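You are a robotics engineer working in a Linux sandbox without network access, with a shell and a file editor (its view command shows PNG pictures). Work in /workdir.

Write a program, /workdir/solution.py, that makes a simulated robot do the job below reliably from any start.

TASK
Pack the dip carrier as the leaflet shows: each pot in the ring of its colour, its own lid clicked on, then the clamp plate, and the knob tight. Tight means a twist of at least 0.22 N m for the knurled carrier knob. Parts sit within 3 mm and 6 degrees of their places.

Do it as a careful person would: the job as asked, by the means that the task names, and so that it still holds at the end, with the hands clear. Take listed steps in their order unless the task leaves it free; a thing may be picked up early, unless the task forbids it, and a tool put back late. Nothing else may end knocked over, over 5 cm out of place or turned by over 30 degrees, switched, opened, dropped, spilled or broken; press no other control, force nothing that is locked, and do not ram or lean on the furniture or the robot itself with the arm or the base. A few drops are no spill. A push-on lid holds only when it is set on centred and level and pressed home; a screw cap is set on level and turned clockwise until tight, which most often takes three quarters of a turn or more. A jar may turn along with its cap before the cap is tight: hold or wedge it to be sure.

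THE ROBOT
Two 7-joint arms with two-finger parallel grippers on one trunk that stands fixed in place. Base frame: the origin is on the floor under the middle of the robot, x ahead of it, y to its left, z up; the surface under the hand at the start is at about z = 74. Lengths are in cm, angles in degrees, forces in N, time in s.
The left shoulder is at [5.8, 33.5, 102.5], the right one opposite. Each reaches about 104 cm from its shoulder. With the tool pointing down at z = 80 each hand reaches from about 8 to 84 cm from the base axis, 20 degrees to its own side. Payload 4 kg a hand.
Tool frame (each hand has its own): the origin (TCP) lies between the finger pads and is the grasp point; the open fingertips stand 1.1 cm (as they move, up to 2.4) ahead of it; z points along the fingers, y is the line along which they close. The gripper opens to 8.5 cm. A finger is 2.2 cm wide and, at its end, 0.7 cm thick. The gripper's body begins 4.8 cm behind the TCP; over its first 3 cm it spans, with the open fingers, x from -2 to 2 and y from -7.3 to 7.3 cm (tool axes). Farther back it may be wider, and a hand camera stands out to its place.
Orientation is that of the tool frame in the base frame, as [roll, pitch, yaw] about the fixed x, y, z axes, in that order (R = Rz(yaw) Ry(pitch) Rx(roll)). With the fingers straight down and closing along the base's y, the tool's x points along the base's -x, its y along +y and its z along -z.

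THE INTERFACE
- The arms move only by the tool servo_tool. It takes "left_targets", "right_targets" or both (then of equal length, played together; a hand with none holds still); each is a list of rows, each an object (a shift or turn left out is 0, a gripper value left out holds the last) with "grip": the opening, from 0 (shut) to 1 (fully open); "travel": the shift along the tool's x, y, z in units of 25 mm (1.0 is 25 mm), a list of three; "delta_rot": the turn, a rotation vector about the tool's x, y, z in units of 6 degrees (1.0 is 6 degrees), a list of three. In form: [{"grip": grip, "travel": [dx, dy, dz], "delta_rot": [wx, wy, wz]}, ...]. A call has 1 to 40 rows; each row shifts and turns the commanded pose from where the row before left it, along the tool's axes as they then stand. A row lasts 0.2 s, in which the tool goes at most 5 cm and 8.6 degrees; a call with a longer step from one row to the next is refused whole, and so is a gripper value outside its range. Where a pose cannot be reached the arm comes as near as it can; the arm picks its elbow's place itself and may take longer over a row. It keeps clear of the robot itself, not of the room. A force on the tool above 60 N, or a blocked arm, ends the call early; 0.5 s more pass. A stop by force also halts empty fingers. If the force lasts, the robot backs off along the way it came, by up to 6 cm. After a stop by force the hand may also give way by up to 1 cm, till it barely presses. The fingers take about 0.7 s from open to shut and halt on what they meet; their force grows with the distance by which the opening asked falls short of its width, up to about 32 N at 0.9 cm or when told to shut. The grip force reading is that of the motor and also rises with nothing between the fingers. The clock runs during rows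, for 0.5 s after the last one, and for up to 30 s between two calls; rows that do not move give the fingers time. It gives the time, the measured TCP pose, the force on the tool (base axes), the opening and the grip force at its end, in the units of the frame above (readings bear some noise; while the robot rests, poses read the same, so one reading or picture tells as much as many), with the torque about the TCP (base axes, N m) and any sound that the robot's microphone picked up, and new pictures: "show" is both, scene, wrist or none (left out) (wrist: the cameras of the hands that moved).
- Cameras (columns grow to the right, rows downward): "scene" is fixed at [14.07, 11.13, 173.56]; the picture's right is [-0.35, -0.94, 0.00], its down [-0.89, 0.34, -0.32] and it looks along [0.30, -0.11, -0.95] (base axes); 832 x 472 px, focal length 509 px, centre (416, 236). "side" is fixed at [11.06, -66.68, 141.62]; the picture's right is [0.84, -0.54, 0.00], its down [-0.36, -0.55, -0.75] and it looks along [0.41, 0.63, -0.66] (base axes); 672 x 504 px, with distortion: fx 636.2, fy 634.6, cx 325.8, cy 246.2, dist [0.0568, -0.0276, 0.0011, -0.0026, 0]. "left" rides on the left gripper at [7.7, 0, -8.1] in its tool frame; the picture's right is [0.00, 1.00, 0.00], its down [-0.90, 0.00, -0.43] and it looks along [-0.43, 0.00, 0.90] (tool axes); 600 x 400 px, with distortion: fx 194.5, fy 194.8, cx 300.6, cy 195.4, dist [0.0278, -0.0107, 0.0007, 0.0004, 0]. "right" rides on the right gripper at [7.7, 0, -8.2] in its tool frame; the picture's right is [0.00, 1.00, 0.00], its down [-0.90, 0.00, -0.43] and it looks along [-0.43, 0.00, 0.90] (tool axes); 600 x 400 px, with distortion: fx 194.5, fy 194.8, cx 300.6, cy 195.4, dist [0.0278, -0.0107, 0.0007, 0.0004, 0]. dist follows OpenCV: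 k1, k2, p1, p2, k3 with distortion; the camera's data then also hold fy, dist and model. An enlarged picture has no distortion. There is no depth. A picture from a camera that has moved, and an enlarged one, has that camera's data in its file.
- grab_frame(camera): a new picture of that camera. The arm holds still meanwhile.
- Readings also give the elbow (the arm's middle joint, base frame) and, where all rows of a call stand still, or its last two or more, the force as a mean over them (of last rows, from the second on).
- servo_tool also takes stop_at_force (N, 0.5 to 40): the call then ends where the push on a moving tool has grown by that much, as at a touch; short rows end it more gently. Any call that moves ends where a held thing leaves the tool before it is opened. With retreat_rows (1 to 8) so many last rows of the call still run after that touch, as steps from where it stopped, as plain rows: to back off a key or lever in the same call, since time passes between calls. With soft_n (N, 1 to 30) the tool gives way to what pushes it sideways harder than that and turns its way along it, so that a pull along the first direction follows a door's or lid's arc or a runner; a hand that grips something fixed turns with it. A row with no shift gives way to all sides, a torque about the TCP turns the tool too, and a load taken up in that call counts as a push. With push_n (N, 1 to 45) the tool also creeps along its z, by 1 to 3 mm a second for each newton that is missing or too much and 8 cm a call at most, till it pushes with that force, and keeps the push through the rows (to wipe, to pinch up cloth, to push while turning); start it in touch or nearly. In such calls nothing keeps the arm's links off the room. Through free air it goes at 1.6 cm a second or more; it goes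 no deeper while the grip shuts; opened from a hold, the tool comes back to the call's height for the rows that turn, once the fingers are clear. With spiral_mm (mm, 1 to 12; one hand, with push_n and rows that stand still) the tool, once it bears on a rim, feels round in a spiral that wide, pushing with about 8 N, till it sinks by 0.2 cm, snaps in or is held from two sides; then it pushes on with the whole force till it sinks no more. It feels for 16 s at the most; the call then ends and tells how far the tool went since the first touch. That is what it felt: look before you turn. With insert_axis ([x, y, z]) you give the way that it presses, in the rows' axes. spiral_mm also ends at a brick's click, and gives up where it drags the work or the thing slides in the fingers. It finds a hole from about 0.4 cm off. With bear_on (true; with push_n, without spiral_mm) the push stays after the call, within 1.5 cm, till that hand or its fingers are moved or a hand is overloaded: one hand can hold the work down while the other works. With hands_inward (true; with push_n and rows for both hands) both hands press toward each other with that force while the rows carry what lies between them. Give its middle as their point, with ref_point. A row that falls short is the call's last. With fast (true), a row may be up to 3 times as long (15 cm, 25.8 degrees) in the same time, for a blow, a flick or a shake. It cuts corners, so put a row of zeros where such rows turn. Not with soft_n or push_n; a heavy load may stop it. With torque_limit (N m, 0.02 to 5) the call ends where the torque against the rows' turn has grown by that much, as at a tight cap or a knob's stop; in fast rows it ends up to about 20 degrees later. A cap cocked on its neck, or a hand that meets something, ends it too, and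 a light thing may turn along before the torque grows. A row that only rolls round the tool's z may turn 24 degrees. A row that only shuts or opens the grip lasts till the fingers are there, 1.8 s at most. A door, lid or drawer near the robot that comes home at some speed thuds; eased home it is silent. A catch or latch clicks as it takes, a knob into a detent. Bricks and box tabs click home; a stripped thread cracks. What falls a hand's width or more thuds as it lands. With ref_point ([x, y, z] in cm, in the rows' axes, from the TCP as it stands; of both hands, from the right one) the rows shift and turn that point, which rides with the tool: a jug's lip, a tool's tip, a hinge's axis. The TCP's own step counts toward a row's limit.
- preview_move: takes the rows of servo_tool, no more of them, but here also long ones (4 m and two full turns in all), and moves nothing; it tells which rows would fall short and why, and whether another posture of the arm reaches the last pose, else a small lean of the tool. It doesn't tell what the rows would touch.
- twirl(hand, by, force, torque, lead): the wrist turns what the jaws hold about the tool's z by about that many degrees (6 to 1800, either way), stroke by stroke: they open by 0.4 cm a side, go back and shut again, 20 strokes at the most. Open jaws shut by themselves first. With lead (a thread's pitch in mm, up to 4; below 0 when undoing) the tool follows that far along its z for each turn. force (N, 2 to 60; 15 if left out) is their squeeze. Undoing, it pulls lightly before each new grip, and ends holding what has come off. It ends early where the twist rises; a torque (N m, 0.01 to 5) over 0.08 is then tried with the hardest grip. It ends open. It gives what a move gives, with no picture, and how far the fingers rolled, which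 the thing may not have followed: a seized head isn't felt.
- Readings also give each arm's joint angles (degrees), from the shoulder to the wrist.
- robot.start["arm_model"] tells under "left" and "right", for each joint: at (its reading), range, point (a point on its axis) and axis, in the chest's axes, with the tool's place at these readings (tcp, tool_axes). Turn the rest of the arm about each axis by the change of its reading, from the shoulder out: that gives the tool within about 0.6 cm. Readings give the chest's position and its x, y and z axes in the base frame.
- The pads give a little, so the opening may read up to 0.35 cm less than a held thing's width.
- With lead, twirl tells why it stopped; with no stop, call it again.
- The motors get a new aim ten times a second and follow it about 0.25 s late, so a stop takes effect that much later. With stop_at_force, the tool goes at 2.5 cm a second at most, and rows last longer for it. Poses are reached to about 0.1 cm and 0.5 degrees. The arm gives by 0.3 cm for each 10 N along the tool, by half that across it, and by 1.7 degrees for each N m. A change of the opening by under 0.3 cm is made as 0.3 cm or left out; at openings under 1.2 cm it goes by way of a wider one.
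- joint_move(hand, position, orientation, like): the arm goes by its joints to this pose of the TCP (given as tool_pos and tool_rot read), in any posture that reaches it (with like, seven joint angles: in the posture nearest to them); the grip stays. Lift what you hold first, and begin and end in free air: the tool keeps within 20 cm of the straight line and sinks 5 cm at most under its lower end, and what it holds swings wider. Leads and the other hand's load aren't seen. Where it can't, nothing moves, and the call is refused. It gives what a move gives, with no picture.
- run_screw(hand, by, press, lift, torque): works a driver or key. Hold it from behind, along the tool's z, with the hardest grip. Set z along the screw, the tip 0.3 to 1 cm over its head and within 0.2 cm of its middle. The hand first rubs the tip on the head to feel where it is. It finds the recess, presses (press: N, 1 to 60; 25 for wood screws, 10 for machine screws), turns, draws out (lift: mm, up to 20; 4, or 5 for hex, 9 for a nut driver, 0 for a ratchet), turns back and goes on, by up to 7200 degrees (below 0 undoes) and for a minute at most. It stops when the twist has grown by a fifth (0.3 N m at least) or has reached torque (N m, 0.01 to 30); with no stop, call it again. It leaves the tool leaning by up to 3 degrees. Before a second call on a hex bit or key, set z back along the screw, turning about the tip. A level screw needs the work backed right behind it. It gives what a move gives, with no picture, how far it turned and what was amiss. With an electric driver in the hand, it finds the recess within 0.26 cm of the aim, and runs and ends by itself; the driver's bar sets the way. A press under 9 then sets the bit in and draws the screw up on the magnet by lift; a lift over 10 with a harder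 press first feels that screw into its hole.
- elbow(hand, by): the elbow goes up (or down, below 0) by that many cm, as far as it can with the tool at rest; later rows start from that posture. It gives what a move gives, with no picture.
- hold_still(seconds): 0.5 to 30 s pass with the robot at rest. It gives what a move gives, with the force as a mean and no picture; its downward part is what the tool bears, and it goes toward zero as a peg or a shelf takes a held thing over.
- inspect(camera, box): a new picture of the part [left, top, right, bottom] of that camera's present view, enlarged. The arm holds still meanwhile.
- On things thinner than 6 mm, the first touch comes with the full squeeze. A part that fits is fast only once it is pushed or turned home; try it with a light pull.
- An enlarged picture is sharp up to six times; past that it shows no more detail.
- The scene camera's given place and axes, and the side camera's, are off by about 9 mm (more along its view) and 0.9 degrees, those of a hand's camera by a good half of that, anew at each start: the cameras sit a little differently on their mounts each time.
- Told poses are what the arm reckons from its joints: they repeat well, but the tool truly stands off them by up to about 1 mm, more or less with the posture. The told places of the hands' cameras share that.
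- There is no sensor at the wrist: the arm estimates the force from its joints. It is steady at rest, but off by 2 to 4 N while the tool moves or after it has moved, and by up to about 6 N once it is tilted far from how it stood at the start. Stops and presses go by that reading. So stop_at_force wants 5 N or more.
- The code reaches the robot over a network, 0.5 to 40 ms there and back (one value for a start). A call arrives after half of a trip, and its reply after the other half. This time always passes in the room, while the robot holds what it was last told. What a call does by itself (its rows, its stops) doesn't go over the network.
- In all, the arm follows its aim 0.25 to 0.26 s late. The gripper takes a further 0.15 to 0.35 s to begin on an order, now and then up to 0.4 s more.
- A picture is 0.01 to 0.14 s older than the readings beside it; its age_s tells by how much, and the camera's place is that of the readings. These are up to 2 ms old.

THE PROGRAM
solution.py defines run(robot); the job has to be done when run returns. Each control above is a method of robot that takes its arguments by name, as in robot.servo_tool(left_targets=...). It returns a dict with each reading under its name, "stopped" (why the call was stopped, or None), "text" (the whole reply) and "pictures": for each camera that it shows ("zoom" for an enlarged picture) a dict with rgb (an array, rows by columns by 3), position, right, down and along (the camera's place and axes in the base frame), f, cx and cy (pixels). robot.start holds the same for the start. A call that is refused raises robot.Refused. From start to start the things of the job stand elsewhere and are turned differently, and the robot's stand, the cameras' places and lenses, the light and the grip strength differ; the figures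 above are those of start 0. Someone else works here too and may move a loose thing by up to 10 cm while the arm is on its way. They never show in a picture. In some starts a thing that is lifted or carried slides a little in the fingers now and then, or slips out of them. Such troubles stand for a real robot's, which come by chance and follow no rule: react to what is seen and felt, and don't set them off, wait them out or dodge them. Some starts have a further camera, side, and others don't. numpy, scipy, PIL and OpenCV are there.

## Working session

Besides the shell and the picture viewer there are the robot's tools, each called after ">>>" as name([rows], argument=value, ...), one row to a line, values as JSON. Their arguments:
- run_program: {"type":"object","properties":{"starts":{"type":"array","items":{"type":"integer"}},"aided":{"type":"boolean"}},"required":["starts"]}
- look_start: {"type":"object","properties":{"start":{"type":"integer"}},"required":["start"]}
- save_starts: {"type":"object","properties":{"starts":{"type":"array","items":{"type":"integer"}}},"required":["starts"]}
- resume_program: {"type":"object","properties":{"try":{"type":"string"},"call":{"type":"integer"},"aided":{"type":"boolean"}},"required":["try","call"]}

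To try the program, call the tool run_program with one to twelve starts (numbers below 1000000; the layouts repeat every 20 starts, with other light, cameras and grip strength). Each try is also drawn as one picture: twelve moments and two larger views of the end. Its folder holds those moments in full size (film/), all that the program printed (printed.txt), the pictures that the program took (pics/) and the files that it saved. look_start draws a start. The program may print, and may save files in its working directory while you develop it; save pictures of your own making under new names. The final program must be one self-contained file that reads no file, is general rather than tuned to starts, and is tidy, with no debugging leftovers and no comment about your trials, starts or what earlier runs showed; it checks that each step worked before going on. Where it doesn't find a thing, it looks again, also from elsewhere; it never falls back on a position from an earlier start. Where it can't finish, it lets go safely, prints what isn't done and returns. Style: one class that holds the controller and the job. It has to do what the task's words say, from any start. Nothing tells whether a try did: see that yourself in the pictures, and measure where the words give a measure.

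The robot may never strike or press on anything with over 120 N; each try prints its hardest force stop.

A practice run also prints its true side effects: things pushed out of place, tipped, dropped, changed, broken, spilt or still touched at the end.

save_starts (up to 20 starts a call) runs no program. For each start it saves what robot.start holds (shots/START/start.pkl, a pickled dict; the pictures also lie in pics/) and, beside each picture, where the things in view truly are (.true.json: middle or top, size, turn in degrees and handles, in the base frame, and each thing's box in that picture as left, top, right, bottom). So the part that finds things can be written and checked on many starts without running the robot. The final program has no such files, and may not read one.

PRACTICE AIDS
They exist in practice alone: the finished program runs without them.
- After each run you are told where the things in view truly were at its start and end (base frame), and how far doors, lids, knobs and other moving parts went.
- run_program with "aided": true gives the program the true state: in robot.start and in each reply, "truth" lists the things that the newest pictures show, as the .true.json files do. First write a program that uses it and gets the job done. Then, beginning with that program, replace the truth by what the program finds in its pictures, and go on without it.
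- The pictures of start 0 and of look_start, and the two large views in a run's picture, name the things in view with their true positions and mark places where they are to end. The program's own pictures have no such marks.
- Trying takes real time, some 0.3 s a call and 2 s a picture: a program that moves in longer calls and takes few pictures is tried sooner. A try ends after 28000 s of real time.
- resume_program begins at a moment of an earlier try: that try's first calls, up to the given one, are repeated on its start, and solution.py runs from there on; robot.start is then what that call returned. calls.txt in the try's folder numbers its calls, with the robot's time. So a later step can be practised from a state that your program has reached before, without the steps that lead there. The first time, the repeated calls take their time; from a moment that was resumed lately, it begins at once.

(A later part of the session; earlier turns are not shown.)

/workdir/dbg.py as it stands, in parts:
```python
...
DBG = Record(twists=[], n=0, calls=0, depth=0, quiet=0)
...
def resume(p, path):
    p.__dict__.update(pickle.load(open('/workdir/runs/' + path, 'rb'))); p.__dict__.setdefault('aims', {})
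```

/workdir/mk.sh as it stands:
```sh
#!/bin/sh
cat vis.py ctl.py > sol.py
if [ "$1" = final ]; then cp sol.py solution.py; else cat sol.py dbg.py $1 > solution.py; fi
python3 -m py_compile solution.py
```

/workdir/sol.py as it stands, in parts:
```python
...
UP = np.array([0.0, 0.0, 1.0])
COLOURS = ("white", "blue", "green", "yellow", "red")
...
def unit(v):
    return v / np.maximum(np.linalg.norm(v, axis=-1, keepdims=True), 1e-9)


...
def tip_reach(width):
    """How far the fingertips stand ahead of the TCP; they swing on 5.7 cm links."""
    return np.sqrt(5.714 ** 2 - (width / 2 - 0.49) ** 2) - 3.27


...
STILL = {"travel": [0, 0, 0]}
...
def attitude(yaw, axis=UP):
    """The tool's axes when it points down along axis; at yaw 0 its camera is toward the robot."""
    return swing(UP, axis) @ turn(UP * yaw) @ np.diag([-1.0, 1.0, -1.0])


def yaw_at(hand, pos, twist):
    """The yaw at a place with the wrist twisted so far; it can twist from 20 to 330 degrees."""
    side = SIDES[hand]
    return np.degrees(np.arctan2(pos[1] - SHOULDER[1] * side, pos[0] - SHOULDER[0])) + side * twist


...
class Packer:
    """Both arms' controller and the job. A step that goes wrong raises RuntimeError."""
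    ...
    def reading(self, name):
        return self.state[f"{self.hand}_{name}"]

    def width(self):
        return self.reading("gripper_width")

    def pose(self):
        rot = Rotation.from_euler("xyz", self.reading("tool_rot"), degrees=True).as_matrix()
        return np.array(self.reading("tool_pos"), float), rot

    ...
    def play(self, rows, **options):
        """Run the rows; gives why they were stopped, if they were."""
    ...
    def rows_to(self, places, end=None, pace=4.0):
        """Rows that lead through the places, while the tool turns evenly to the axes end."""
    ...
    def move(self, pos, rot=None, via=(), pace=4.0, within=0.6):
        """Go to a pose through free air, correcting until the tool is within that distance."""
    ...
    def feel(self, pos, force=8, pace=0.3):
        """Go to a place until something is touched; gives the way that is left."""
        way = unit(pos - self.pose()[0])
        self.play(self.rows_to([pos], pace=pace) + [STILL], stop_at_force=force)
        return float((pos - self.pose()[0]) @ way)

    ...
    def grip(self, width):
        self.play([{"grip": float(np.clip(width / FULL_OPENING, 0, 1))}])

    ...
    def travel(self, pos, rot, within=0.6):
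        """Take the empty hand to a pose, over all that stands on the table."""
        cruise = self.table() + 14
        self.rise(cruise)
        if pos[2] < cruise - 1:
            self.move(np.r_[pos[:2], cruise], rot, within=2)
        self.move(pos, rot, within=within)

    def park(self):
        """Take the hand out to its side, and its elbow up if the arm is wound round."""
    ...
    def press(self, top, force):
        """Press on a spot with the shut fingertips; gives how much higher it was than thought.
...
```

```bash
cd /workdir && ls *.py | tr '\n' ' '; awk "/^> pack \('plate/{f=1} f" runs/023_start210/log.txt | grep -v "^    #" | head -40; sed -n '/^def scan_edges(/,/^def fit(/p' vis.py; sed -n '/^def edge_marks(/,/^def support(/p' vis.py
```

```text
c1.py c2.py c3.py c4.py c5.py c6.py ctl.py ctl_v1.py ctl_v2.py ctl_v3.py ctl_v4.py ctl_v5.py dbg.py ds.py e1.py e10.py e11.py e2.py e3.py e4.py e5.py e6.py e7.py e8.py e9.py ed.py f1.py f2.py final_v1.py final_v2.py fit0.py k1.py k10.py k11.py k12.py k13.py k14.py k15.py k16.py k17.py k18.py k19.py k2.py k20.py k21.py k22.py k23.py k3.py k4.py k5.py k6.py k7.py k8.py k9.py lib.py mont.py p1.py p2.py p3.py p4.py p5.py p6.py p7.py pv.py r1.py r2.py sc.py sc2.py sol.py solution.py t1.py t10.py t11.py t12.py t13.py t14.py t15.py t2.py t3.py t4.py t5.py t6.py t7.py t8.py t9.py vis.py vis_v1.py vis_v2.py vis_v3.py vis_v4.py > pack ('plate', None) (after call 298)
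> on_seat ('plate', None) (after call 298)
  PLAN  plate [ 61.91 -18.58  76.57] t0.6 s0.67 right lean 0 twist 78 d 58.6 clear 4.2 cpu 0.1
    look 65 (396, 600, 3) grain 0.005
      fit  plate [ 61.84 -18.5   76.61] t0.5 s0.84 d [-0.06  0.08  0.03] pics [65]
      fit  plate [ 61.84 -18.51  76.63] t0.0 s0.83 d [-0.01 -0.01  0.03] pics [65]
    look 66 (396, 600, 3) grain 0.006
      fit  plate [ 61.84 -18.49  76.59] t0.5 s0.82 d [ 0.    0.02 -0.04] pics [65, 66]
      fit  plate [ 61.84 -18.5   76.6 ] t0.0 s0.81 d [-0.   -0.01  0.01] pics [65, 66]
> carry (after call 308)
> sight (after call 310)
    look 67 (396, 600, 3) grain 0.009
      fit  plate [56.96 -3.48 85.99] t0.4 s0.74 d [0.02 0.03 0.01] pics [67]
      fit  carrier [53.04  1.   75.61] t0.0 s0.64 d [ 0.06  0.04 -0.  ] pics [67]
> on_seat ('plate', None) (after call 314)
    look 68 (396, 600, 3) grain 0.006
      fit  plate [52.98  0.96 81.75] t0.3 s0.76 d [-0.07 -0.03  0.14] pics [68]
> pack ('knob', None) (after call 316)
> on_seat ('knob', None) (after call 316)
  PLAN  knob [ 43.43 -32.58  77.28] t3.2 s0.72 right lean 0 twist 78 d 36.7 clear 9.0 cpu 0.0
    look 69 (396, 600, 3) grain 0.005
      fit  knob [ 43.35 -32.31  77.88] t8.6 s0.68 d [-0.08  0.27  0.6 ] pics [69]
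    look 70 (396, 600, 3) grain 0.005
      fit  knob [ 43.52 -32.52  77.34] t1.4 s0.77 d [ 0.17 -0.21 -0.54] pics [69, 70]
      fit  knob [ 43.55 -32.53  77.32] t0.0 s0.76 d [ 0.03 -0.   -0.02] pics [69, 70]
> carry (after call 326)
> sight (after call 328)
    look 71 (396, 600, 3) grain 0.009
      fit  knob [53.16  0.97 86.74] t0.9 s0.82 d [ 0.19 -0.03 -0.07] pics [71]
      fit  plate [53.    0.99 81.61] t0.0 s0.46 d [-0.05 -0.01  0.  ] pics [71]
> tighten (after call 332)
  STROKE 216 0.07 False 
  STROKE 216 -0.04 False 
  STROKE 216 0.01 False 
  STROKE 216 0.05 False 
  STROKE 216 0.16 False 
  STROKE 216 0.05 False 
  STROKE 216 -0.06 False 
  STROKE 216 0.14 False 
  STROKE 216 0.03 False 
def scan_edges(body, view, reach, others=()):
    """Scan the picture across the body's outline, by reach cm to either side.

    Gives for each point in sight the edges along its scan line (0..1), where they lie (cm), and
    how a shift and a turn of the body move the point along that line.
    """
    points, tangents, keep = outline(body, view.eye)
    pixels = project(view, points)
    keep &= in_frame(view, pixels)
    keep[keep] = ~hidden(points[keep], view, others)
    if keep.sum() < 8:
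        return None
    points, tangents, pixels = points[keep], tangents[keep], pixels[keep]
    along = unit(project(view, points + 0.01 * tangents) - pixels)
    across = along[:, ::-1] * [1, -1]
    motion = np.stack([((project(view, points + step) - pixels) * across).sum(1)
                       for step in 0.01 * np.eye(3)], 1) / 0.01
    scale = np.linalg.norm(motion, axis=1).mean()
    half = int(np.ceil(reach * scale)) + 3
    line = pixels[:, None] + across[:, None] * np.arange(-half - 1, half + 2)[:, None]
    strips = [sample(view.image, line + k * along[:, None]) for k in (-1.8, 0, 1.8)]
    mean = sum(strips) / 3
    slope = np.linalg.norm(mean[:, 2:] - mean[:, :-2], axis=2) / 2
    skew = np.linalg.norm(strips[2] - strips[0], axis=2)[:, 1:-1] / 3.6
    before, after = np.roll(slope, 1, 1), np.roll(slope, -1, 1)
    peak = (slope >= before) & (slope > after)
    peak[:, [0, -1]] = False
    floor = 1.5 * view.grain + 0.006
    edges = peak * slope ** 3 / (slope ** 3 + floor ** 3) * np.clip(1 - (1.5 * skew / (slope + 1e-6)) ** 2, 0, 1)
    edges *= np.sqrt(slope / (maximum_filter1d(slope, 7, axis=1) + 1e-6))
    shift = np.where(peak, 0.5 * (before - after) / np.minimum(before - 2 * slope + after, -1e-6), 0)
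    motion /= scale
    return Record(points=points, pixels=pixels, across=across, scale=scale, half=half, edges=edges,
                  offsets=(np.arange(-half, half + 1) + shift) / scale,
                  motion=np.hstack([motion, np.radians(np.cross(points - body.pos, motion))]))


def nearest_edges(scan, blur):
    """For each point of a scan the offset of its likeliest edge, and how well that fits (0..1)."""
    blur = max(blur, 0.9 / scan.scale)
    fits = scan.edges * np.exp(-0.5 * (scan.offsets / blur) ** 2)
    rows, best = np.arange(len(fits)), fits.argmax(1)
    return scan.offsets[rows, best], fits[rows, best]


def fit(body, views, spread, reach, others=(), frame=np.eye(3), give_up=0.0):
def edge_marks(body, views, others):
    """For each point of the body's outline that is in sight, how well the picture shows an edge there."""
    scans = [s for s in (scan_edges(body, v, 0.15, others) for v in views) if s]
    return np.concatenate([[]] + [nearest_edges(s, 0.05)[1] for s in scans])


def support(body, views, others=()):
```

```bash
cd /workdir && cat > k24.py <<'E'
def MAIN(p):
    for cam in ('scene','right','left'):
        for t in p.robot.r.grab_frame(camera=cam)['truth']:
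            if 'slate' in t['name']: print(cam,t['centre'],t['yaw'])
E
./mk.sh k24.py; grep inspect runs/056_start823412/calls.txt | head -24 | tr '\n' ';'
```

```text
5 9.7 s inspect;7 11.6 s inspect;9 13.9 s inspect;11 16.3 s inspect;13 19.4 s inspect;24 40.5 s inspect;26 42.4 s inspect;28 44.8 s inspect;30 47.1 s inspect;32 50.3 s inspect;42 70.3 s inspect;44 72.2 s inspect;46 74.0 s inspect;48 75.7 s inspect;52 87.9 s inspect;54 89.8 s inspect;56 91.5 s inspect;58 93.3 s inspect;61 102.7 s inspect;65 106.9 s inspect;71 119.5 s inspect;77 129.5 s inspect;80 132.7 s inspect;84 136.9 s inspect;
```

>>> resume_program(try="056_start823412", call=62, aided=true)

```text
start 823412: the program ran to its end; ended at 104 s after 3 calls; force stops 0; side effects: none; picture: runs/058_start823412/film.png
truly, at the start (base frame, cm): slate dip carrier middle [41.4, -3.9, 78.5], turned -88.0 degrees; red dip pot middle [29.6, -21.6, 76.8], turned 0.0 degrees; yellow dip pot middle [40.8, 14.0, 76.8], turned 90.0 degrees; green dip pot middle [32.2, 13.0, 76.8], turned -53.0 degrees; blue dip pot middle [38.9, -29.6, 76.8], turned -42.0 degrees; white dip pot middle [35.0, 25.8, 76.8], turned 8.0 degrees; clamp plate middle [51.6, -23.5, 75.6], turned 90.0 degrees; red dip lid middle [49.8, 14.0, 75.3], turned 90.0 degrees; yellow dip lid middle [41.0, -19.6, 75.3], turned 73.0 degrees; green dip lid middle [49.8, 23.0, 75.3], turned 90.0 degrees; blue dip lid middle [42.2, 22.0, 75.3], turned 7.0 degrees; white dip lid middle [49.1, -34.4, 75.3], turned 73.0 degrees; knurled carrier knob middle [28.1, -38.6, 76.0], turned -8.0 degrees; dip lid board middle [42.8, -29.0, 74.4], turned -90.0 degrees; dip pot board middle [42.8, 21.0, 74.4], turned -90.0 degrees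; dip carrier leaflet middle [70.9, -6.1, 87.3], turned -86.0 degrees
truly, at the end (base frame, cm): slate dip carrier middle [41.4, -3.9, 78.5], turned -88.0 degrees; red dip pot middle [29.6, -21.6, 76.8], turned 0.0 degrees; yellow dip pot middle [40.8, 14.0, 76.8], turned 90.0 degrees; green dip pot middle [32.2, 13.0, 76.8], turned -53.0 degrees; blue dip pot middle [38.9, -29.6, 76.8], turned -42.0 degrees; white dip pot middle [35.0, 25.8, 76.8], turned 8.0 degrees; clamp plate middle [51.6, -23.5, 75.6], turned 90.0 degrees; red dip lid middle [49.8, 14.0, 75.3], turned 90.0 degrees; yellow dip lid middle [41.0, -19.6, 75.3], turned 73.0 degrees; green dip lid middle [49.8, 23.0, 75.3], turned 90.0 degrees; blue dip lid middle [42.2, 22.0, 75.3], turned 7.0 degrees; white dip lid middle [49.1, -34.4, 75.3], turned 73.0 degrees; knurled carrier knob middle [28.1, -38.6, 76.0], turned -8.0 degrees; dip pot board middle [42.8, 21.0, 74.4], turned -90.0 degrees; dip lid board middle [42.8, -29.0, 74.4], turned -90.0 degrees; dip carrier leaflet middle [70.9, -6.1, 87.3], turned -86.0 degrees
scene [41.4, -3.9, 78.5] -88.0
right [41.4, -3.9, 78.5] -88.0
left [41.4, -3.9, 78.5] -88.0
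twists pops 0 0 calls 0 pics 0 sim 104.1 real 3
```

>>> resume_program(try="056_start823412", call=372, aided=true)

```text
start 823412: the program ran to its end; ended at 669 s after 3 calls; force stops 0; side effects: none; picture: runs/059_start823412/film.png
truly, at the start (base frame, cm): slate dip carrier middle [41.4, -3.9, 78.5], turned -88.0 degrees; red dip pot middle [29.6, -21.6, 76.8], turned 0.0 degrees; yellow dip pot middle [40.8, 14.0, 76.8], turned 90.0 degrees; green dip pot middle [32.2, 13.0, 76.8], turned -53.0 degrees; blue dip pot middle [38.9, -29.6, 76.8], turned -42.0 degrees; white dip pot middle [35.0, 25.8, 76.8], turned 8.0 degrees; clamp plate middle [51.6, -23.5, 75.6], turned 90.0 degrees; red dip lid middle [49.8, 14.0, 75.3], turned 90.0 degrees; yellow dip lid middle [41.0, -19.6, 75.3], turned 73.0 degrees; green dip lid middle [49.8, 23.0, 75.3], turned 90.0 degrees; blue dip lid middle [42.2, 22.0, 75.3], turned 7.0 degrees; white dip lid middle [49.1, -34.4, 75.3], turned 73.0 degrees; knurled carrier knob middle [28.1, -38.6, 76.0], turned -8.0 degrees; dip lid board middle [42.8, -29.0, 74.4], turned -90.0 degrees; dip pot board middle [42.8, 21.0, 74.4], turned -90.0 degrees; dip carrier leaflet middle [70.9, -6.1, 87.3], turned -86.0 degrees
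truly, at the end (base frame, cm): slate dip carrier middle [42.6, -1.5, 78.5], turned -85.0 degrees; red dip pot middle [35.9, -2.2, 77.6], turned 22.0 degrees; yellow dip pot middle [41.2, -8.1, 77.6], turned 63.0 degrees; green dip pot middle [48.5, -5.1, 77.6], turned -70.0 degrees; blue dip pot middle [47.8, 2.8, 77.6], turned -48.0 degrees; white dip pot middle [33.7, 26.5, 76.8], turned 14.0 degrees; clamp plate middle [42.6, -1.6, 80.8], turned 107.0 degrees; red dip lid middle [35.9, -2.2, 79.4], turned 47.0 degrees; yellow dip lid middle [41.2, -8.1, 79.4], turned 81.0 degrees; green dip lid middle [48.5, -5.1, 79.4], turned 175.0 degrees; blue dip lid middle [47.8, 2.8, 79.4], turned -4.0 degrees; white dip lid middle [39.8, 4.6, 77.4], turned 153.0 degrees; knurled carrier knob middle [27.9, -38.6, 76.0], turned -6.0 degrees; dip lid board middle [42.8, -29.0, 74.4], turned -90.0 degrees; dip carrier leaflet middle [70.9, -6.1, 87.3], turned -86.0 degrees; dip pot board middle [42.8, 21.3, 74.4], turned -90.0 degrees
scene [42.6, -1.5, 78.5] -85.0
right [42.6, -1.5, 78.5] -85.0
left [42.6, -1.5, 78.5] -85.0
twists pops 0 0 calls 0 pics 0 sim 668.8 real 2
```

```bash
cd /workdir && ./mk.sh final && python3 - <<'E'
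import cv2,glob,numpy as np
fs=sorted(glob.glob('runs/056_start823412/film/*.png')); ims=[]
for f in fs:
    im=cv2.imread(f); h,w=im.shape[:2]; cx,cy=int(w*0.497),int(h*0.47); r=int(w*0.09)
    c=cv2.resize(im[cy-r:cy+r,cx-r:cx+r],(320,320),interpolation=cv2.INTER_CUBIC)
    c=np.clip((c/255.)**0.7*280,0,255).astype(np.uint8)
    cv2.line(c,(160,0),(160,320),(255,255,0),1); cv2.line(c,(0,160),(320,160),(255,255,0),1)
    cv2.putText(c,f.split('_')[-1][:-4],(4,20),0,0.7,(255,255,255),2); ims.append(c)
cv2.imwrite('m412.png',np.vstack([np.hstack(ims[i:i+4]) for i in (0,4,8)])); print(im.shape)
E
sed -n 62,175p runs/056_start823412/calls.txt | tr '\n' ';' | sed 's/ s servo_tool//g'
```

```text
(400, 640, 3)
62 104.1;63 106.2;64 106.9;65 106.9 s inspect;66 108.1;67 110.8;68 112.8;69 115.2;70 119.5;71 119.5 s inspect;72 121.5;73 122.6;74 126.1;75 127.6;76 129.5;77 129.5 s inspect;78 131.9;79 132.7;80 132.7 s inspect;81 134.1;82 136.2;83 136.9;84 136.9 s inspect;85 138.1;86 140.8;87 142.4;88 144.8;89 148.9;90 148.9 s inspect;91 150.9;92 154.4;93 155.9;94 157.8;95 157.9 s inspect;96 159.1;97 162.6;98 164.7;99 165.8;100 165.8 s inspect;101 167.2;102 169.3;103 170.0;104 170.0 s inspect;105 171.2;106 173.9;107 175.8;108 178.1;109 181.0;110 181.0 s inspect;111 183.0;112 186.5;113 187.6;114 189.5;115 189.6 s inspect;116 192.0;117 192.7;118 192.7 s inspect;119 194.1;120 196.2;121 196.9;122 196.9 s inspect;123 198.1;124 200.8;125 202.4;126 204.8;127 209.3;128 209.3 s inspect;129 211.1;130 214.6;131 216.1;132 218.1;133 218.1 s inspect;134 221.5;135 223.4;136 224.1;137 224.1 s inspect;138 225.5;139 227.6;140 228.3;141 228.3 s inspect;142 229.5;143 232.2;144 233.9;145 236.2;146 239.5;147 239.5 s inspect;148 241.5;149 245.0;150 246.1;151 248.1;152 248.1 s inspect;153 251.4;154 253.7;155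 254.8;156 254.8 s inspect;157 256.2;158 258.9;159 259.6;160 259.6 s inspect;161 260.8;162 262.5;163 264.1;164 266.5;165 268.4;166 268.4 s inspect;167 269.8;168 272.1;169 273.2;170 274.5;171 276.2;172 277.7;173 280.6;174 282.1;175 283.9;
```

View /workdir/m412.png

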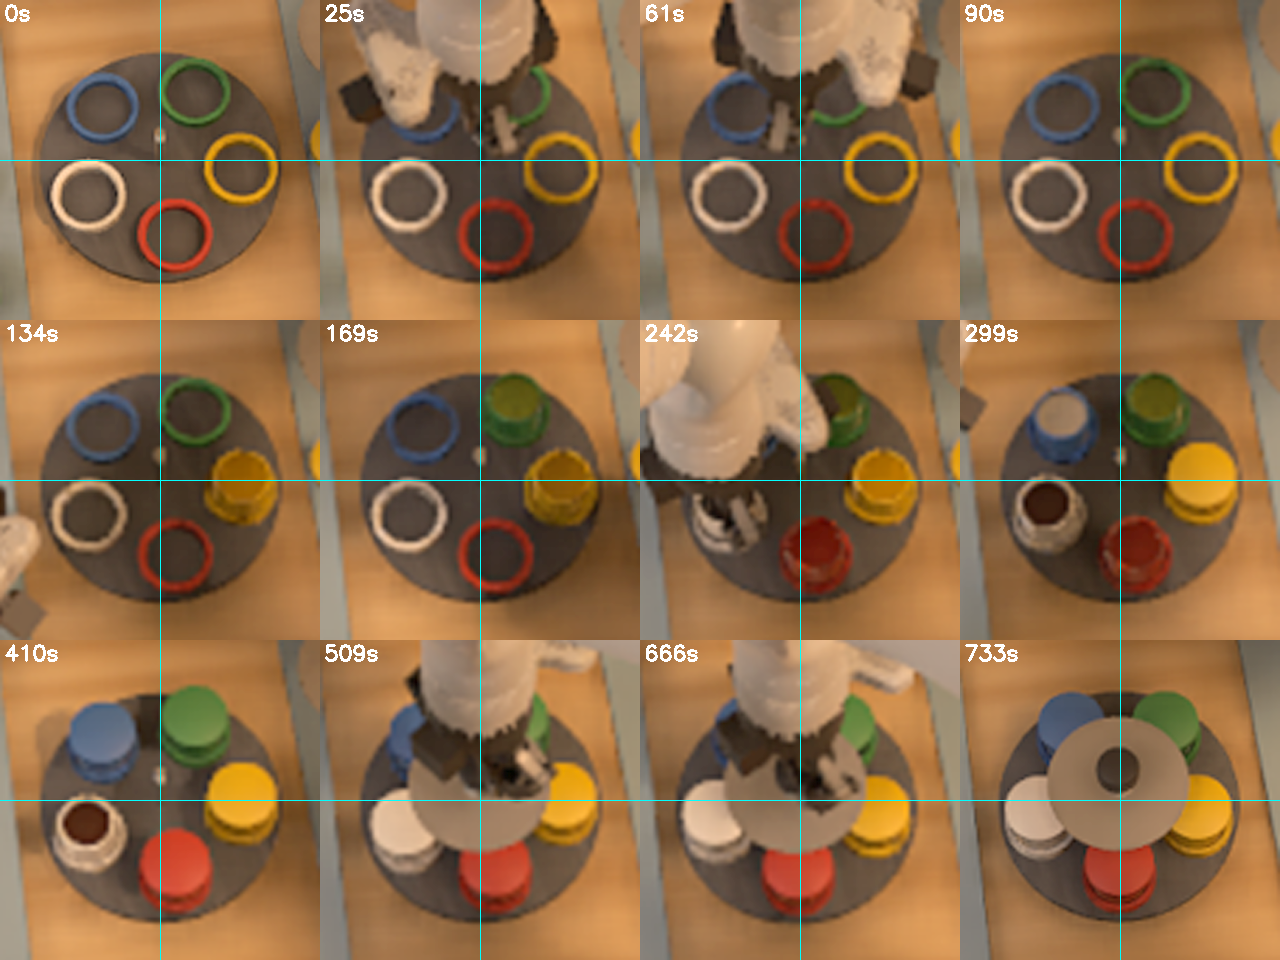

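```bash
cd /workdir && sed -n 295,380p runs/056_start823412/calls.txt | tr '\n' ';' | sed 's/ s servo_tool//g'; cat > k25.py <<'E'
def _truth(self):
    T={}
    for cam in ('scene',self.hand): T.update({t['name']:t for t in self.robot.r.grab_frame(camera=cam).get('truth',[])})
    c,k=T.get('slate dip carrier'),T.get('knurled carrier knob')
    return '%s %s k %s %s %s %s'%(c and c['centre'][:2],c and c['yaw'],k and k['centre'],k and k['yaw'],k and k['tilt'],self.pose()[0])
_stroke2=Packer.stroke
def stroke(self,span,torque):
    if not DBG.twists: print('before',_truth(self))
    r=_stroke2(self,span,torque); print(DBG.twists[-1],_truth(self)); return r
Packer.stroke=stroke
E
./mk.sh k25.py
```

```text
295 469.6;296 469.7 s inspect;297 474.3;298 475.4;299 475.4 s inspect;300 476.8;301 479.1;302 479.8;303 479.8 s inspect;304 481.0;305 483.3;306 484.9;307 487.9;308 492.6;309 492.6 s inspect;310 494.0;311 495.1;312 497.6;313 499.1;314 500.9;315 502.2;316 508.7;317 510.0;318 511.5;319 518.2;320 519.3;321 521.1;322 527.7;323 529.0;324 530.5;325 537.2;326 538.3;327 539.6;328 546.9;329 548.2;330 549.8;331 556.5;332 557.6;333 558.9;334 566.7;335 568.0;336 569.6;337 576.3;338 577.4;339 578.7;340 586.0;341 587.3;342 588.9;343 595.6;344 596.7;345 598.5;346 604.6;347 605.9;348 607.5;349 614.2;350 615.3;351 616.6;352 622.8;353 624.1;354 625.6;355 632.4;356 633.5;357 635.1;358 644.4;359 645.7;360 647.2;361 654.0;362 655.1;363 656.7;364 662.8;365 664.1;366 665.8;367 672.5;368 673.6;369 675.5;370 682.4;371 683.7;372 685.2;373 691.9;374 693.0;375 694.9;376 700.2;377 701.5;378 703.0;379 705.1;380 706.5;
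```

>>> run_program(starts=[823412], aided=true)

```text
start 823412: the program ran to its end; ended at 891 s after 550 calls; force stops 0; side effects: none; picture: runs/060_start823412/film.png
truly, at the start (base frame, cm): slate dip carrier middle [41.4, -3.9, 78.5], turned -88.0 degrees; red dip pot middle [29.6, -21.6, 76.8], turned 0.0 degrees; yellow dip pot middle [40.8, 14.0, 76.8], turned 90.0 degrees; green dip pot middle [32.2, 13.0, 76.8], turned -53.0 degrees; blue dip pot middle [38.9, -29.6, 76.8], turned -42.0 degrees; white dip pot middle [35.0, 25.8, 76.8], turned 8.0 degrees; clamp plate middle [51.6, -23.5, 75.6], turned 90.0 degrees; red dip lid middle [49.8, 14.0, 75.3], turned 90.0 degrees; yellow dip lid middle [41.0, -19.6, 75.3], turned 73.0 degrees; green dip lid middle [49.8, 23.0, 75.3], turned 90.0 degrees; blue dip lid middle [42.2, 22.0, 75.3], turned 7.0 degrees; white dip lid middle [49.1, -34.4, 75.3], turned 73.0 degrees; knurled carrier knob middle [28.1, -38.6, 76.0], turned -8.0 degrees; dip lid board middle [42.8, -29.0, 74.4], turned -90.0 degrees; dip pot board middle [42.8, 21.0, 74.4], turned -90.0 degrees; dip carrier leaflet middle [70.9, -6.1, 87.3], turned -86.0 degrees
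truly, at the end (base frame, cm): slate dip carrier middle [41.4, -3.9, 78.5], turned -88.0 degrees; red dip pot middle [34.7, -4.1, 77.6], turned 46.0 degrees; yellow dip pot middle [39.6, -10.3, 77.6], turned 69.0 degrees; green dip pot middle [47.1, -7.6, 77.6], turned -72.0 degrees; blue dip pot middle [46.8, 0.2, 77.6], turned -51.0 degrees; white dip pot middle [39.1, 2.6, 77.6], turned 56.0 degrees; clamp plate middle [41.4, -3.8, 80.7], turned 118.0 degrees; red dip lid middle [34.7, -4.1, 79.3], turned 42.0 degrees; yellow dip lid middle [39.6, -10.3, 79.3], turned 83.0 degrees; green dip lid middle [47.1, -7.6, 79.3], turned 101.0 degrees; blue dip lid middle [46.8, 0.2, 79.3], turned -9.0 degrees; white dip lid middle [39.1, 2.6, 79.3], turned 154.0 degrees; knurled carrier knob middle [41.4, -3.9, 82.8], turned -106.0 degrees; dip lid board middle [42.8, -29.0, 74.4], turned -90.0 degrees; dip pot board middle [42.8, 21.0, 74.4], turned -90.0 degrees; tea towel middle [71.7, 46.9, 76.2], its own corners [[73.0, 60.5, 74.1], [65.9, 46.3, 74.1], [79.4, 35.5, 74.1], [73.9, 43.9, 79.4]], 19% lying open
before [41.4, -3.9] -88.0 k [41.4, -3.9, 83.6] 3.0 0 [41.65 -4.14 85.49]
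L3 [41.4, -3.9] -88.0 k [41.4, -3.9, 83.5] 147.0 0 [41.38 -3.98 84.69]
L4 [41.4, -3.9] -88.0 k [41.4, -3.9, 83.5] 15.0 0 [41.39 -3.95 84.69]
L-5 [41.4, -3.9] -88.0 k [41.4, -3.9, 83.4] 160.0 0 [41.35 -3.91 84.65]
L1 [41.4, -3.9] -88.0 k [41.4, -3.9, 83.3] -55.0 0 [41.39 -3.99 84.65]
L0 [41.4, -3.9] -88.0 k [41.4, -3.9, 83.3] 129.0 0 [41.4  -3.98 84.7 ]
L-3 [41.4, -3.9] -88.0 k [41.4, -3.9, 83.2] -84.0 0 [41.38 -3.95 84.68]
L3 [41.4, -3.9] -88.0 k [41.4, -3.9, 83.1] 60.0 0 [41.36 -3.92 84.63]
L14 [41.4, -3.9] -88.0 k [41.4, -3.9, 83.0] -157.0 0 [41.51 -3.74 84.79]
L3 [41.4, -3.9] -88.0 k [41.4, -3.9, 83.0] -14.0 0 [41.36 -3.92 84.71]
L-4 [41.4, -3.9] -88.0 k [41.4, -3.9, 82.9] 130.0 0 [41.49 -3.76 84.76]
LS30 [41.4, -3.9] -88.0 k [41.4, -3.9, 82.8] -75.0 0 [41.42 -3.79 84.71]
S25 [41.4, -3.9] -88.0 k [41.4, -3.9, 82.8] -85.0 0 [41.52 -3.78 84.67]
45 [41.4, -3.9] -88.0 k [41.4, -3.9, 82.8] -99.0 0 [41.55 -3.83 84.72]
S37 [41.4, -3.9] -88.0 k [41.4, -3.9, 82.8] -109.0 0 [41.49 -3.75 84.72]
S9 [41.4, -3.9] -88.0 k [41.4, -3.9, 82.8] -111.0 0 [41.44 -3.75 84.71]
S51 [41.4, -3.9] -88.0 k [41.4, -3.9, 82.8] -108.0 0 [41.48 -3.79 84.68]
S65 [41.4, -3.9] -88.0 k [41.4, -3.9, 82.8] -106.0 0 [41.47 -3.79 84.75]
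S49 [41.4, -3.9] -88.0 k [41.4, -3.9, 82.8] -108.0 0 [41.49 -3.79 84.76]
S29 [41.4, -3.9] -88.0 k [41.4, -3.9, 82.8] -109.0 0 [41.46 -3.71 84.72]
knob: a lid has come loose under the plate
LS35 [41.4, -3.9] -88.0 k [41.4, -3.9, 82.8] -109.0 0 [41.49 -4.   84.68]
S49 [41.4, -3.9] -88.0 k [41.4, -3.9, 82.8] -109.0 0 [41.4  -3.81 84.73]
S35 [41.4, -3.9] -88.0 k [41.4, -3.9, 82.8] -109.0 0 [41.47 -3.84 84.74]
S30 [41.4, -3.9] -88.0 k [41.4, -3.9, 82.8] -109.0 0 [41.49 -3.77 84.7 ]
S47 [41.4, -3.9] -88.0 k [41.4, -3.9, 82.8] -106.0 0 [41.46 -3.79 84.74]
the carrier is packed
twists L3 L4 L-5 L1 L0 L-3 L3 L14 L3 L-4 LS30 S25 45 S37 S9 S51 S65 S49 S29 LS35 S49 S35 S30 S47 pops 0 0 calls 500 pics 72 sim 890.7 real 1044
```

```bash
cd /workdir && ./mk.sh final; awk '/^> tighten/{f=1} f' runs/060_start823412/log.txt | awk '/STROKE 216 0.30/{g=1} g' | grep -n "STROKE\|^>\|^!!\|heard\|push_n\|fit" | sed 's/ J \[[^]]*\]//' | cut -c1-250 | head -70; grep -h "STROKE" runs/0{19,20,21,22,23,24,25,50}_*/log.txt | wc -l; grep -l "come loose" runs/*/log.txt runs/*/printed.txt
```

```text
1:  STROKE 216 0.30 True 
7:  STROKE 42 0.25 True 
10:    #384 servo r n4 {'torque_limit': 0.27}  t 717.0 [41.51, -3.81, 84.75] [180.0, -0.1, 37.0] F [0.9, -0.3, -0.2] Mz 0.61 w 3.36 [ 0.06 -0.03  0.05]  {'heard': 'pop, pop'}
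13:  STROKE 42 0.45 False pop, pop
14:    #387 servo r n8   t 722.0 [41.41, -3.74, 84.63] [180.0, 0.1, 65.0] F [-0.3, -0.9, -0.8] Mz -0.02 w 4.55 [-0.04  0.04 -0.09]  {'heard': 'snap'}
19:  STROKE 42 0.37 True pop, popsnap
22:    #394 servo r n4 {'torque_limit': 0.27}  t 730.6 [41.46, -3.83, 84.71] [180.0, -0.3, 55.0] F [1.2, -0.8, -0.7] Mz -0.37 w 3.33 [ 0.01 -0.05  0.01] stopped in row 3 (right hand): the torque grew by the amount asked; th {'heard': 'pop'}
24:    #396 servo r n1  g0.54 t 733.1 [41.44, -3.75, 84.71] [-180.0, -0.4, 43.4] F [0.2, -0.4, -1.4] Mz -0.13 w 4.55 [-0.01  0.03  0.01]  {'heard': 'snap'}
25:  STROKE 42 0.09 True pop, popsnappopsnap
27:    #398 servo r n1  g0.00 t 736.4 [41.46, -3.75, 84.7] [-180.0, 0.1, 66.1] F [0.1, 0.2, 1.2] Mz 0.07 w 3.39 [ 0.01  0.03 -0.02]  {'heard': 'pop, pop, pop'}
28:    #399 servo r n4 {'torque_limit': 0.27}  t 737.2 [41.48, -3.73, 84.69] [180.0, 0.1, 64.3] F [-0.6, -0.4, 0.9] Mz -0.7 w 3.36 [ 0.03  0.05 -0.01] stopped in row 2 (right hand): the torque grew by the amount asked; th {'heard': 'snap, snap'}
30:    #401 servo r n1  g0.54 t 739.7 [41.48, -3.79, 84.68] [-180.0, 0.1, 53.1] F [-0.2, -1.3, 0.0] Mz 0.0 w 4.65 [ 0.03 -0.01 -0.02]  {'heard': 'snap'}
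31:  STROKE 42 0.51 True pop, popsnappopsnappop, pop, popsnap, snapsnap
33:    #403 servo r n1  g0.00 t 742.8 [41.43, -3.84, 84.76] [179.9, 0.1, 66.6] F [1.5, -0.4, -1.7] Mz -0.35 w 3.36 [-0.02 -0.06  0.04]  {'heard': 'pop'}
35:    #405 servo r n4   t 744.9 [41.47, -3.79, 84.75] [-180.0, 0.0, 54.8] F [0.5, 0.4, -0.1] Mz 0.55 w 3.36 [ 0.02 -0.01  0.05]  {'heard': 'snap'}
37:  STROKE 42 0.65 True pop, popsnappopsnappop, pop, popsnap, snapsnappopsnap
43:  STROKE 42 0.49 True pop, popsnappopsnappop, pop, popsnap, snapsnappopsnap
46:    #414 servo r n4 {'torque_limit': 0.27}  t 756.3 [41.44, -3.83, 84.66] [180.0, 0.1, 59.3] F [0.5, -2.2, 2.7] Mz -0.38 w 3.36 [-0.01 -0.05 -0.04] stopped in row 3 (right hand): the torque grew by the amount asked; th {'heard': 'pop'}
48:    #416 servo r n1  g0.54 t 760.2 [41.46, -3.71, 84.72] [-180.0, 0.2, 48.0] F [0.4, -0.3, -0.8] Mz 0.11 w 4.55 [0.01 0.07 0.02]  {'heard': 'snap'}
49:  STROKE 42 0.29 True pop, popsnappopsnappop, pop, popsnap, snapsnappopsnappopsnap
50:> press_lids_again (after call 416)
56:    #422 servo r n12 {'push_n': 30}  t 772.5 [38.8, 3.14, 82.19] [179.7, 0.2, 138.7] F [-5.0, -8.1, 30.0] Mz 0.13 w 0.0 [-0.08 -0.01 -0.52]  
64:    #430 servo r n12 {'push_n': 30}  t 786.4 [47.31, 0.77, 82.22] [179.9, 0.0, 129.4] F [-7.4, -7.2, 30.0] Mz 0.04 w 0.0 [ 0.05 -0.04 -0.49]  
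72:    #438 servo r n12 {'push_n': 30}  t 800.1 [47.67, -7.82, 82.23] [179.7, 0.4, 121.6] F [-4.4, -6.6, 30.0] Mz 0.13 w 0.0 [ 0.06  0.06 -0.48]  
80:    #446 servo r n12 {'push_n': 30}  t 813.8 [39.47, -10.92, 82.2] [179.6, 0.2, 123.8] F [-4.7, -5.5, 30.2] Mz -0.01 w 0.0 [ 0.01 -0.01 -0.51]  
88:    #454 servo r n12 {'push_n': 30}  t 828.4 [34.06, -4.02, 82.22] [179.9, 0.1, 136.1] F [-3.7, -7.0, 29.8] Mz 0.01 w 0.0 [ 0.    0.07 -0.49]  
91:!! press_lids_again: a lid has come loose under the plate
92:!! pack: a lid has come loose under the plate
93:> put_back (after call 456)
94:> find_carrier (after call 456)
99:      fit  carrier [41.5  -3.77 75.41] t0.4 s0.64 d [ 0.01 -0.11 -0.18] pics [66]
108:      fit  carrier [41.44 -3.81 75.59] t0.0 s0.52 d [-0.06 -0.05 -0.  ] pics [67, 68, 69, 70]
109:> pack ('knob', None) (after call 468)
110:> on_seat ('knob', None) (after call 468)
113:      fit  knob [41.44 -3.82 83.95] t0.5 s0.93 d [-0.01 -0.01 -0.89] pics [71]
114:> tighten (after call 470)
122:  STROKE 216 0.35 True 
128:  STROKE 42 0.49 True 
134:  STROKE 42 0.35 True 
140:  STROKE 42 0.30 True 
146:  STROKE 42 0.47 True 
147:> press_lids_again (after call 497)
148:> on_seat ('knob', None) (after call 497)
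151:      fit  knob [41.41 -3.83 83.91] t0.6 s0.91 d [-0.03 -0.02 -0.18] pics [72]
152:> put_back (after call 499)
636
runs/060_start823412/log.txt
runs/060_start823412/printed.txt
```

```bash
cd /workdir && awk '$2>755 && $2<766' runs/060_start823412/calls.txt | tr '\n' ';'; ls runs/060_start823412/*.pkl | grep state; cat > k26.py <<'E'
def MAIN(p):
    import glob
    f=sorted(glob.glob('/workdir/runs/060_start823412/state*.pkl'),key=lambda s:int(s.split('state')[-1][:-4]))[-2]
    resume(p,f.split('runs/')[1]); p.aims={}; p.hand='right'; p.sounds=''
    R=p.robot.r
    def truth():
        T={}
        for cam in ('scene','right'): T.update({t['name']:t for t in R.grab_frame(camera=cam)['truth']})
        return T
    def rep(a):
        T=truth(); print(a,[(n[0],t['centre'][2],t['tilt'],t['foot_top_z']) for n,t in sorted(T.items()) if n.endswith('dip lid') or 'plate' in n or 'knob' in n],p.sounds); p.sounds=''
        return T
    T=rep('start'); k=T['knurled carrier knob']
    pos=np.r_[k['centre'][:2],84.1+tip_reach(3.4)-1.7]
    mid=yaw_at('right',pos,175)
    for i in range(7):
        p.move(pos,attitude(mid-108),pace=1.0,within=.25); p.grip(0)
        pos=pos+UP*0.075
        p.play(p.rows_to([pos],attitude(mid+108))+[STILL]*2); p.grip(4.6)
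        if i in (0,1,6): T=rep('undo%d'%i)
    c=np.array(T['slate dip carrier']['centre'])
    for colour in COLOURS:
        t=T[colour+' dip lid']; top=np.r_[t['centre'][:2],79.9]
        p.press(top+0.6*unit((top-c)*[1,1,0]),30); rep(colour)
    p.park()
E
./mk.sh k26.py
```

```text
451 755.3 s servo_tool;452 756.3 s servo_tool;453 758.3 s servo_tool;454 760.2 s servo_tool;455 760.2 s grab_frame;456 760.2 s grab_frame;457 761.5 s servo_tool;458 765.0 s servo_tool;runs/060_start823412/state114.pkl
runs/060_start823412/state132.pkl
runs/060_start823412/state152.pkl
runs/060_start823412/state177.pkl
runs/060_start823412/state203.pkl
runs/060_start823412/state228.pkl
runs/060_start823412/state253.pkl
runs/060_start823412/state279.pkl
runs/060_start823412/state300.pkl
runs/060_start823412/state468.pkl
runs/060_start823412/state58.pkl
runs/060_start823412/state76.pkl
runs/060_start823412/state94.pkl
```

>>> resume_program(try="060_start823412", call=456, aided=true)

```text
start 823412: the program ran to its end; ended at 944 s after 88 calls; force stops 0; side effects: none; picture: runs/061_start823412/film.png
truly, at the start (base frame, cm): slate dip carrier middle [41.4, -3.9, 78.5], turned -88.0 degrees; red dip pot middle [29.6, -21.6, 76.8], turned 0.0 degrees; yellow dip pot middle [40.8, 14.0, 76.8], turned 90.0 degrees; green dip pot middle [32.2, 13.0, 76.8], turned -53.0 degrees; blue dip pot middle [38.9, -29.6, 76.8], turned -42.0 degrees; white dip pot middle [35.0, 25.8, 76.8], turned 8.0 degrees; clamp plate middle [51.6, -23.5, 75.6], turned 90.0 degrees; red dip lid middle [49.8, 14.0, 75.3], turned 90.0 degrees; yellow dip lid middle [41.0, -19.6, 75.3], turned 73.0 degrees; green dip lid middle [49.8, 23.0, 75.3], turned 90.0 degrees; blue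 dip lid middle [42.2, 22.0, 75.3], turned 7.0 degrees; white dip lid middle [49.1, -34.4, 75.3], turned 73.0 degrees; knurled carrier knob middle [28.1, -38.6, 76.0], turned -8.0 degrees; dip lid board middle [42.8, -29.0, 74.4], turned -90.0 degrees; dip pot board middle [42.8, 21.0, 74.4], turned -90.0 degrees; dip carrier leaflet middle [70.9, -6.1, 87.3], turned -86.0 degrees
truly, at the end (base frame, cm): slate dip carrier middle [41.4, -3.9, 78.5], turned -88.0 degrees; red dip pot middle [34.7, -4.1, 77.6], turned 46.0 degrees; yellow dip pot middle [39.6, -10.3, 77.6], turned 69.0 degrees; green dip pot middle [47.2, -7.6, 77.6], turned -73.0 degrees; blue dip pot middle [46.8, 0.3, 77.6], turned -51.0 degrees; white dip pot middle [39.1, 2.6, 77.6], turned 57.0 degrees; clamp plate middle [41.5, -3.8, 80.8], turned 118.0 degrees; red dip lid middle [34.7, -4.1, 79.3], turned 42.0 degrees; yellow dip lid middle [39.6, -10.3, 79.3], turned 83.0 degrees; green dip lid middle [47.2, -7.6, 79.4], turned 100.0 degrees; blue dip lid middle [46.8, 0.3, 79.3], turned -9.0 degrees; white dip lid middle [39.1, 2.6, 79.3], turned 155.0 degrees; knurled carrier knob middle [41.4, -3.9, 83.3], turned -39.0 degrees; dip lid board middle [42.8, -29.0, 74.4], turned -90.0 degrees; dip pot board middle [42.8, 21.0, 74.4], turned -90.0 degrees; tea towel middle [71.7, 46.9, 76.2], its own corners [[73.0, 60.5, 74.1], [65.9, 46.3, 74.1], [79.4, 35.5, 74.1], [73.9, 43.9, 79.4]], 19% lying open
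start [('b', 79.3, 0, [78.8, 79.9]), ('c', 80.7, 0, [79.8, 81.6]), ('g', 79.3, 0, [78.8, 79.9]), ('k', 82.8, 0, [81.6, 84.1]), ('r', 79.3, 0, [78.8, 79.9]), ('w', 79.3, 1, [78.8, 79.9]), ('y', 79.3, 0, [78.8, 79.9])] 
undo0 [('b', 79.3, 0, [78.8, 79.9]), ('c', 80.8, 0, [79.9, 81.6]), ('g', 79.4, 0, [78.8, 79.9]), ('k', 82.9, 0, [81.6, 84.1]), ('r', 79.3, 0, [78.8, 79.9]), ('w', 79.3, 0, [78.8, 79.9]), ('y', 79.3, 0, [78.8, 79.9])] popsnap
undo1 [('b', 79.3, 0, [78.8, 79.9]), ('c', 80.8, 0, [79.9, 81.6]), ('g', 79.4, 0, [78.8, 79.9]), ('k', 83.0, 0, [81.7, 84.2]), ('r', 79.3, 0, [78.8, 79.9]), ('w', 79.3, 0, [78.8, 79.9]), ('y', 79.3, 0, [78.8, 79.9])] 
undo6 [('b', 79.3, 0, [78.8, 79.9]), ('c', 80.8, 0, [79.9, 81.6]), ('g', 79.4, 0, [78.8, 79.9]), ('k', 83.3, 0, [82.1, 84.6]), ('r', 79.3, 0, [78.8, 79.9]), ('w', 79.3, 0, [78.8, 79.9]), ('y', 79.3, 0, [78.8, 79.9])] 
white [('b', 79.3, 0, [78.8, 79.9]), ('c', 80.8, 0, [79.9, 81.6]), ('g', 79.4, 0, [78.8, 79.9]), ('k', 83.3, 0, [82.1, 84.6]), ('r', 79.3, 0, [78.8, 79.9]), ('w', 79.3, 0, [78.8, 79.9]), ('y', 79.3, 0, [78.8, 79.9])] 
blue [('b', 79.3, 0, [78.8, 79.9]), ('c', 80.8, 0, [79.9, 81.6]), ('g', 79.4, 0, [78.8, 79.9]), ('k', 83.3, 0, [82.1, 84.6]), ('r', 79.3, 0, [78.8, 79.9]), ('w', 79.3, 0, [78.8, 79.9]), ('y', 79.3, 0, [78.8, 79.9])] 
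green [('b', 79.3, 0, [78.8, 79.9]), ('c', 80.8, 0, [79.9, 81.6]), ('g', 79.4, 0, [78.8, 79.9]), ('k', 83.3, 0, [82.1, 84.6]), ('r', 79.3, 0, [78.8, 79.9]), ('w', 79.3, 0, [78.8, 79.9]), ('y', 79.3, 0, [78.8, 79.9])] 
yellow [('b', 79.3, 0, [78.8, 79.9]), ('c', 80.8, 0, [79.9, 81.6]), ('g', 79.4, 0, [78.8, 79.9]), ('k', 83.3, 0, [82.1, 84.6]), ('r', 79.3, 0, [78.8, 79.9]), ('w', 79.3, 0, [78.8, 79.9]), ('y', 79.3, 0, [78.8, 79.9])] 
red [('b', 79.3, 0, [78.8, 79.9]), ('c', 80.8, 0, [79.9, 81.6]), ('g', 79.4, 0, [78.8, 79.9]), ('k', 83.3, 0, [82.1, 84.6]), ('r', 79.3, 0, [78.8, 79.9]), ('w', 79.3, 0, [78.8, 79.9]), ('y', 79.3, 0, [78.8, 79.9])] 
twists pops 0 0 calls 70 pics 0 sim 944.2 real 318
```

```bash
cd /workdir && head -n 3 runs/061_start823412/calls.txt; tail -n 4 runs/061_start823412/calls.txt; cat > k27.py <<'E'
def MAIN(p):
    resume(p,'060_start823412/state300.pkl'); p.aims={}; p.hand='right'; p.sounds=''
    R=p.robot.r
    def truth():
        T={}
        for cam in ('scene','right'): T.update({t['name']:t for t in R.grab_frame(camera=cam)['truth']})
        return T
    T=truth(); k=T['knurled carrier knob']
    pos=np.r_[k['centre'][:2],84.1+tip_reach(3.4)-1.7]
    mid=yaw_at('right',pos,175)
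    for i in range(8):
        p.move(pos,attitude(mid-108),pace=1.0,within=.25); p.grip(0)
        pos=pos+UP*0.075
        p.play(p.rows_to([pos],attitude(mid+108))+[STILL]*2); p.grip(4.6)
    print(p.sounds); p.sounds=''
    T=truth(); c=np.array(T['slate dip carrier']['centre'])
    for colour in COLOURS:
        t=T[colour+' dip lid']; top=np.r_[t['centre'][:2],79.9]; out=unit((top-c)*[1,1,0])
        pos=top+out*0.5+UP*(tip_reach(5.5)-0.8)
        a=np.degrees(np.arctan2(out[1],out[0])); least=yaw_at('right',pos,80)
        yaw=min((a+180*n for n in range(-3,4)),key=lambda y:abs(y-yaw_at('right',pos,150)))
        p.travel(pos+UP*6,attitude(yaw)); p.grip(6.6); p.feel(pos,force=8); p.grip(0); w=p.width()
        p.move(p.pose()[0]+UP*0.45,pace=0.2); U=truth()
        print(colour,w,[(U[n]['centre'][2],U[n]['tilt']) if n in U else None for n in (colour+' dip lid',colour+' dip pot')],p.reading('force'),p.sounds); p.sounds=''
        p.move(pos,pace=0.2); p.grip(6.6)
    p.park()
E
./mk.sh k27.py
```

```text
1 3.0 s servo_tool
2 5.9 s servo_tool
3 6.6 s servo_tool
541 939.9 s grab_frame
542 939.9 s grab_frame
543 941.2 s servo_tool
544 944.2 s servo_tool
```

>>> resume_program(try="060_start823412", call=456, aided=true)

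```text
start 823412: the program ran to its end; ended at 973 s after 88 calls; force stops 0; side effects: none; picture: runs/062_start823412/film.png
truly, at the start (base frame, cm): slate dip carrier middle [41.4, -3.9, 78.5], turned -88.0 degrees; red dip pot middle [29.6, -21.6, 76.8], turned 0.0 degrees; yellow dip pot middle [40.8, 14.0, 76.8], turned 90.0 degrees; green dip pot middle [32.2, 13.0, 76.8], turned -53.0 degrees; blue dip pot middle [38.9, -29.6, 76.8], turned -42.0 degrees; white dip pot middle [35.0, 25.8, 76.8], turned 8.0 degrees; clamp plate middle [51.6, -23.5, 75.6], turned 90.0 degrees; red dip lid middle [49.8, 14.0, 75.3], turned 90.0 degrees; yellow dip lid middle [41.0, -19.6, 75.3], turned 73.0 degrees; green dip lid middle [49.8, 23.0, 75.3], turned 90.0 degrees; blue dip lid middle [42.2, 22.0, 75.3], turned 7.0 degrees; white dip lid middle [49.1, -34.4, 75.3], turned 73.0 degrees; knurled carrier knob middle [28.1, -38.6, 76.0], turned -8.0 degrees; dip lid board middle [42.8, -29.0, 74.4], turned -90.0 degrees; dip pot board middle [42.8, 21.0, 74.4], turned -90.0 degrees; dip carrier leaflet middle [70.9, -6.1, 87.3], turned -86.0 degrees
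truly, at the end (base frame, cm): slate dip carrier middle [41.4, -3.9, 78.5], turned -88.0 degrees; yellow dip pot middle [39.6, -10.3, 77.6], turned 69.0 degrees; green dip pot middle [47.1, -7.6, 77.6], turned -73.0 degrees; blue dip pot middle [46.8, 0.3, 77.6], turned -51.0 degrees; white dip pot middle [39.1, 2.6, 77.6], turned 57.0 degrees; clamp plate middle [41.4, -3.9, 80.8], turned 119.0 degrees; red dip lid middle [34.5, -4.2, 79.3], turned 42.0 degrees; yellow dip lid middle [39.7, -10.3, 79.3], turned 83.0 degrees; green dip lid middle [47.1, -7.6, 79.4], turned 100.0 degrees; blue dip lid middle [46.8, 0.3, 79.3], turned -9.0 degrees; white dip lid middle [39.1, 2.6, 79.3], turned 155.0 degrees; knurled carrier knob middle [41.4, -3.9, 83.4], turned 176.0 degrees; dip lid board middle [42.8, -29.0, 74.4], turned -90.0 degrees; dip pot board middle [42.8, 21.0, 74.4], turned -90.0 degrees; tea towel middle [71.7, 46.9, 76.2], its own corners [[73.0, 60.5, 74.1], [65.9, 46.3, 74.1], [79.4, 35.5, 74.1], [73.9, 43.9, 79.4]], 19% lying open
popsnap
white 5.49 [(79.7, 0), (77.9, 0)] [0.2, 0.0, -3.6] 
blue 5.49 [(79.6, 0), (77.8, 0)] [0.5, -0.3, -2.2] 
green 5.49 [(79.7, 0), (77.9, 0)] [1.1, -1.6, -3.1] 
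yellow 5.42 [(79.7, 0), None] [-0.7, -1.3, -3.7] 
red 5.49 [(79.5, 0), None] [-0.1, -1.7, -2.0] 
twists pops 0 0 calls 74 pics 0 sim 973.4 real 456
```

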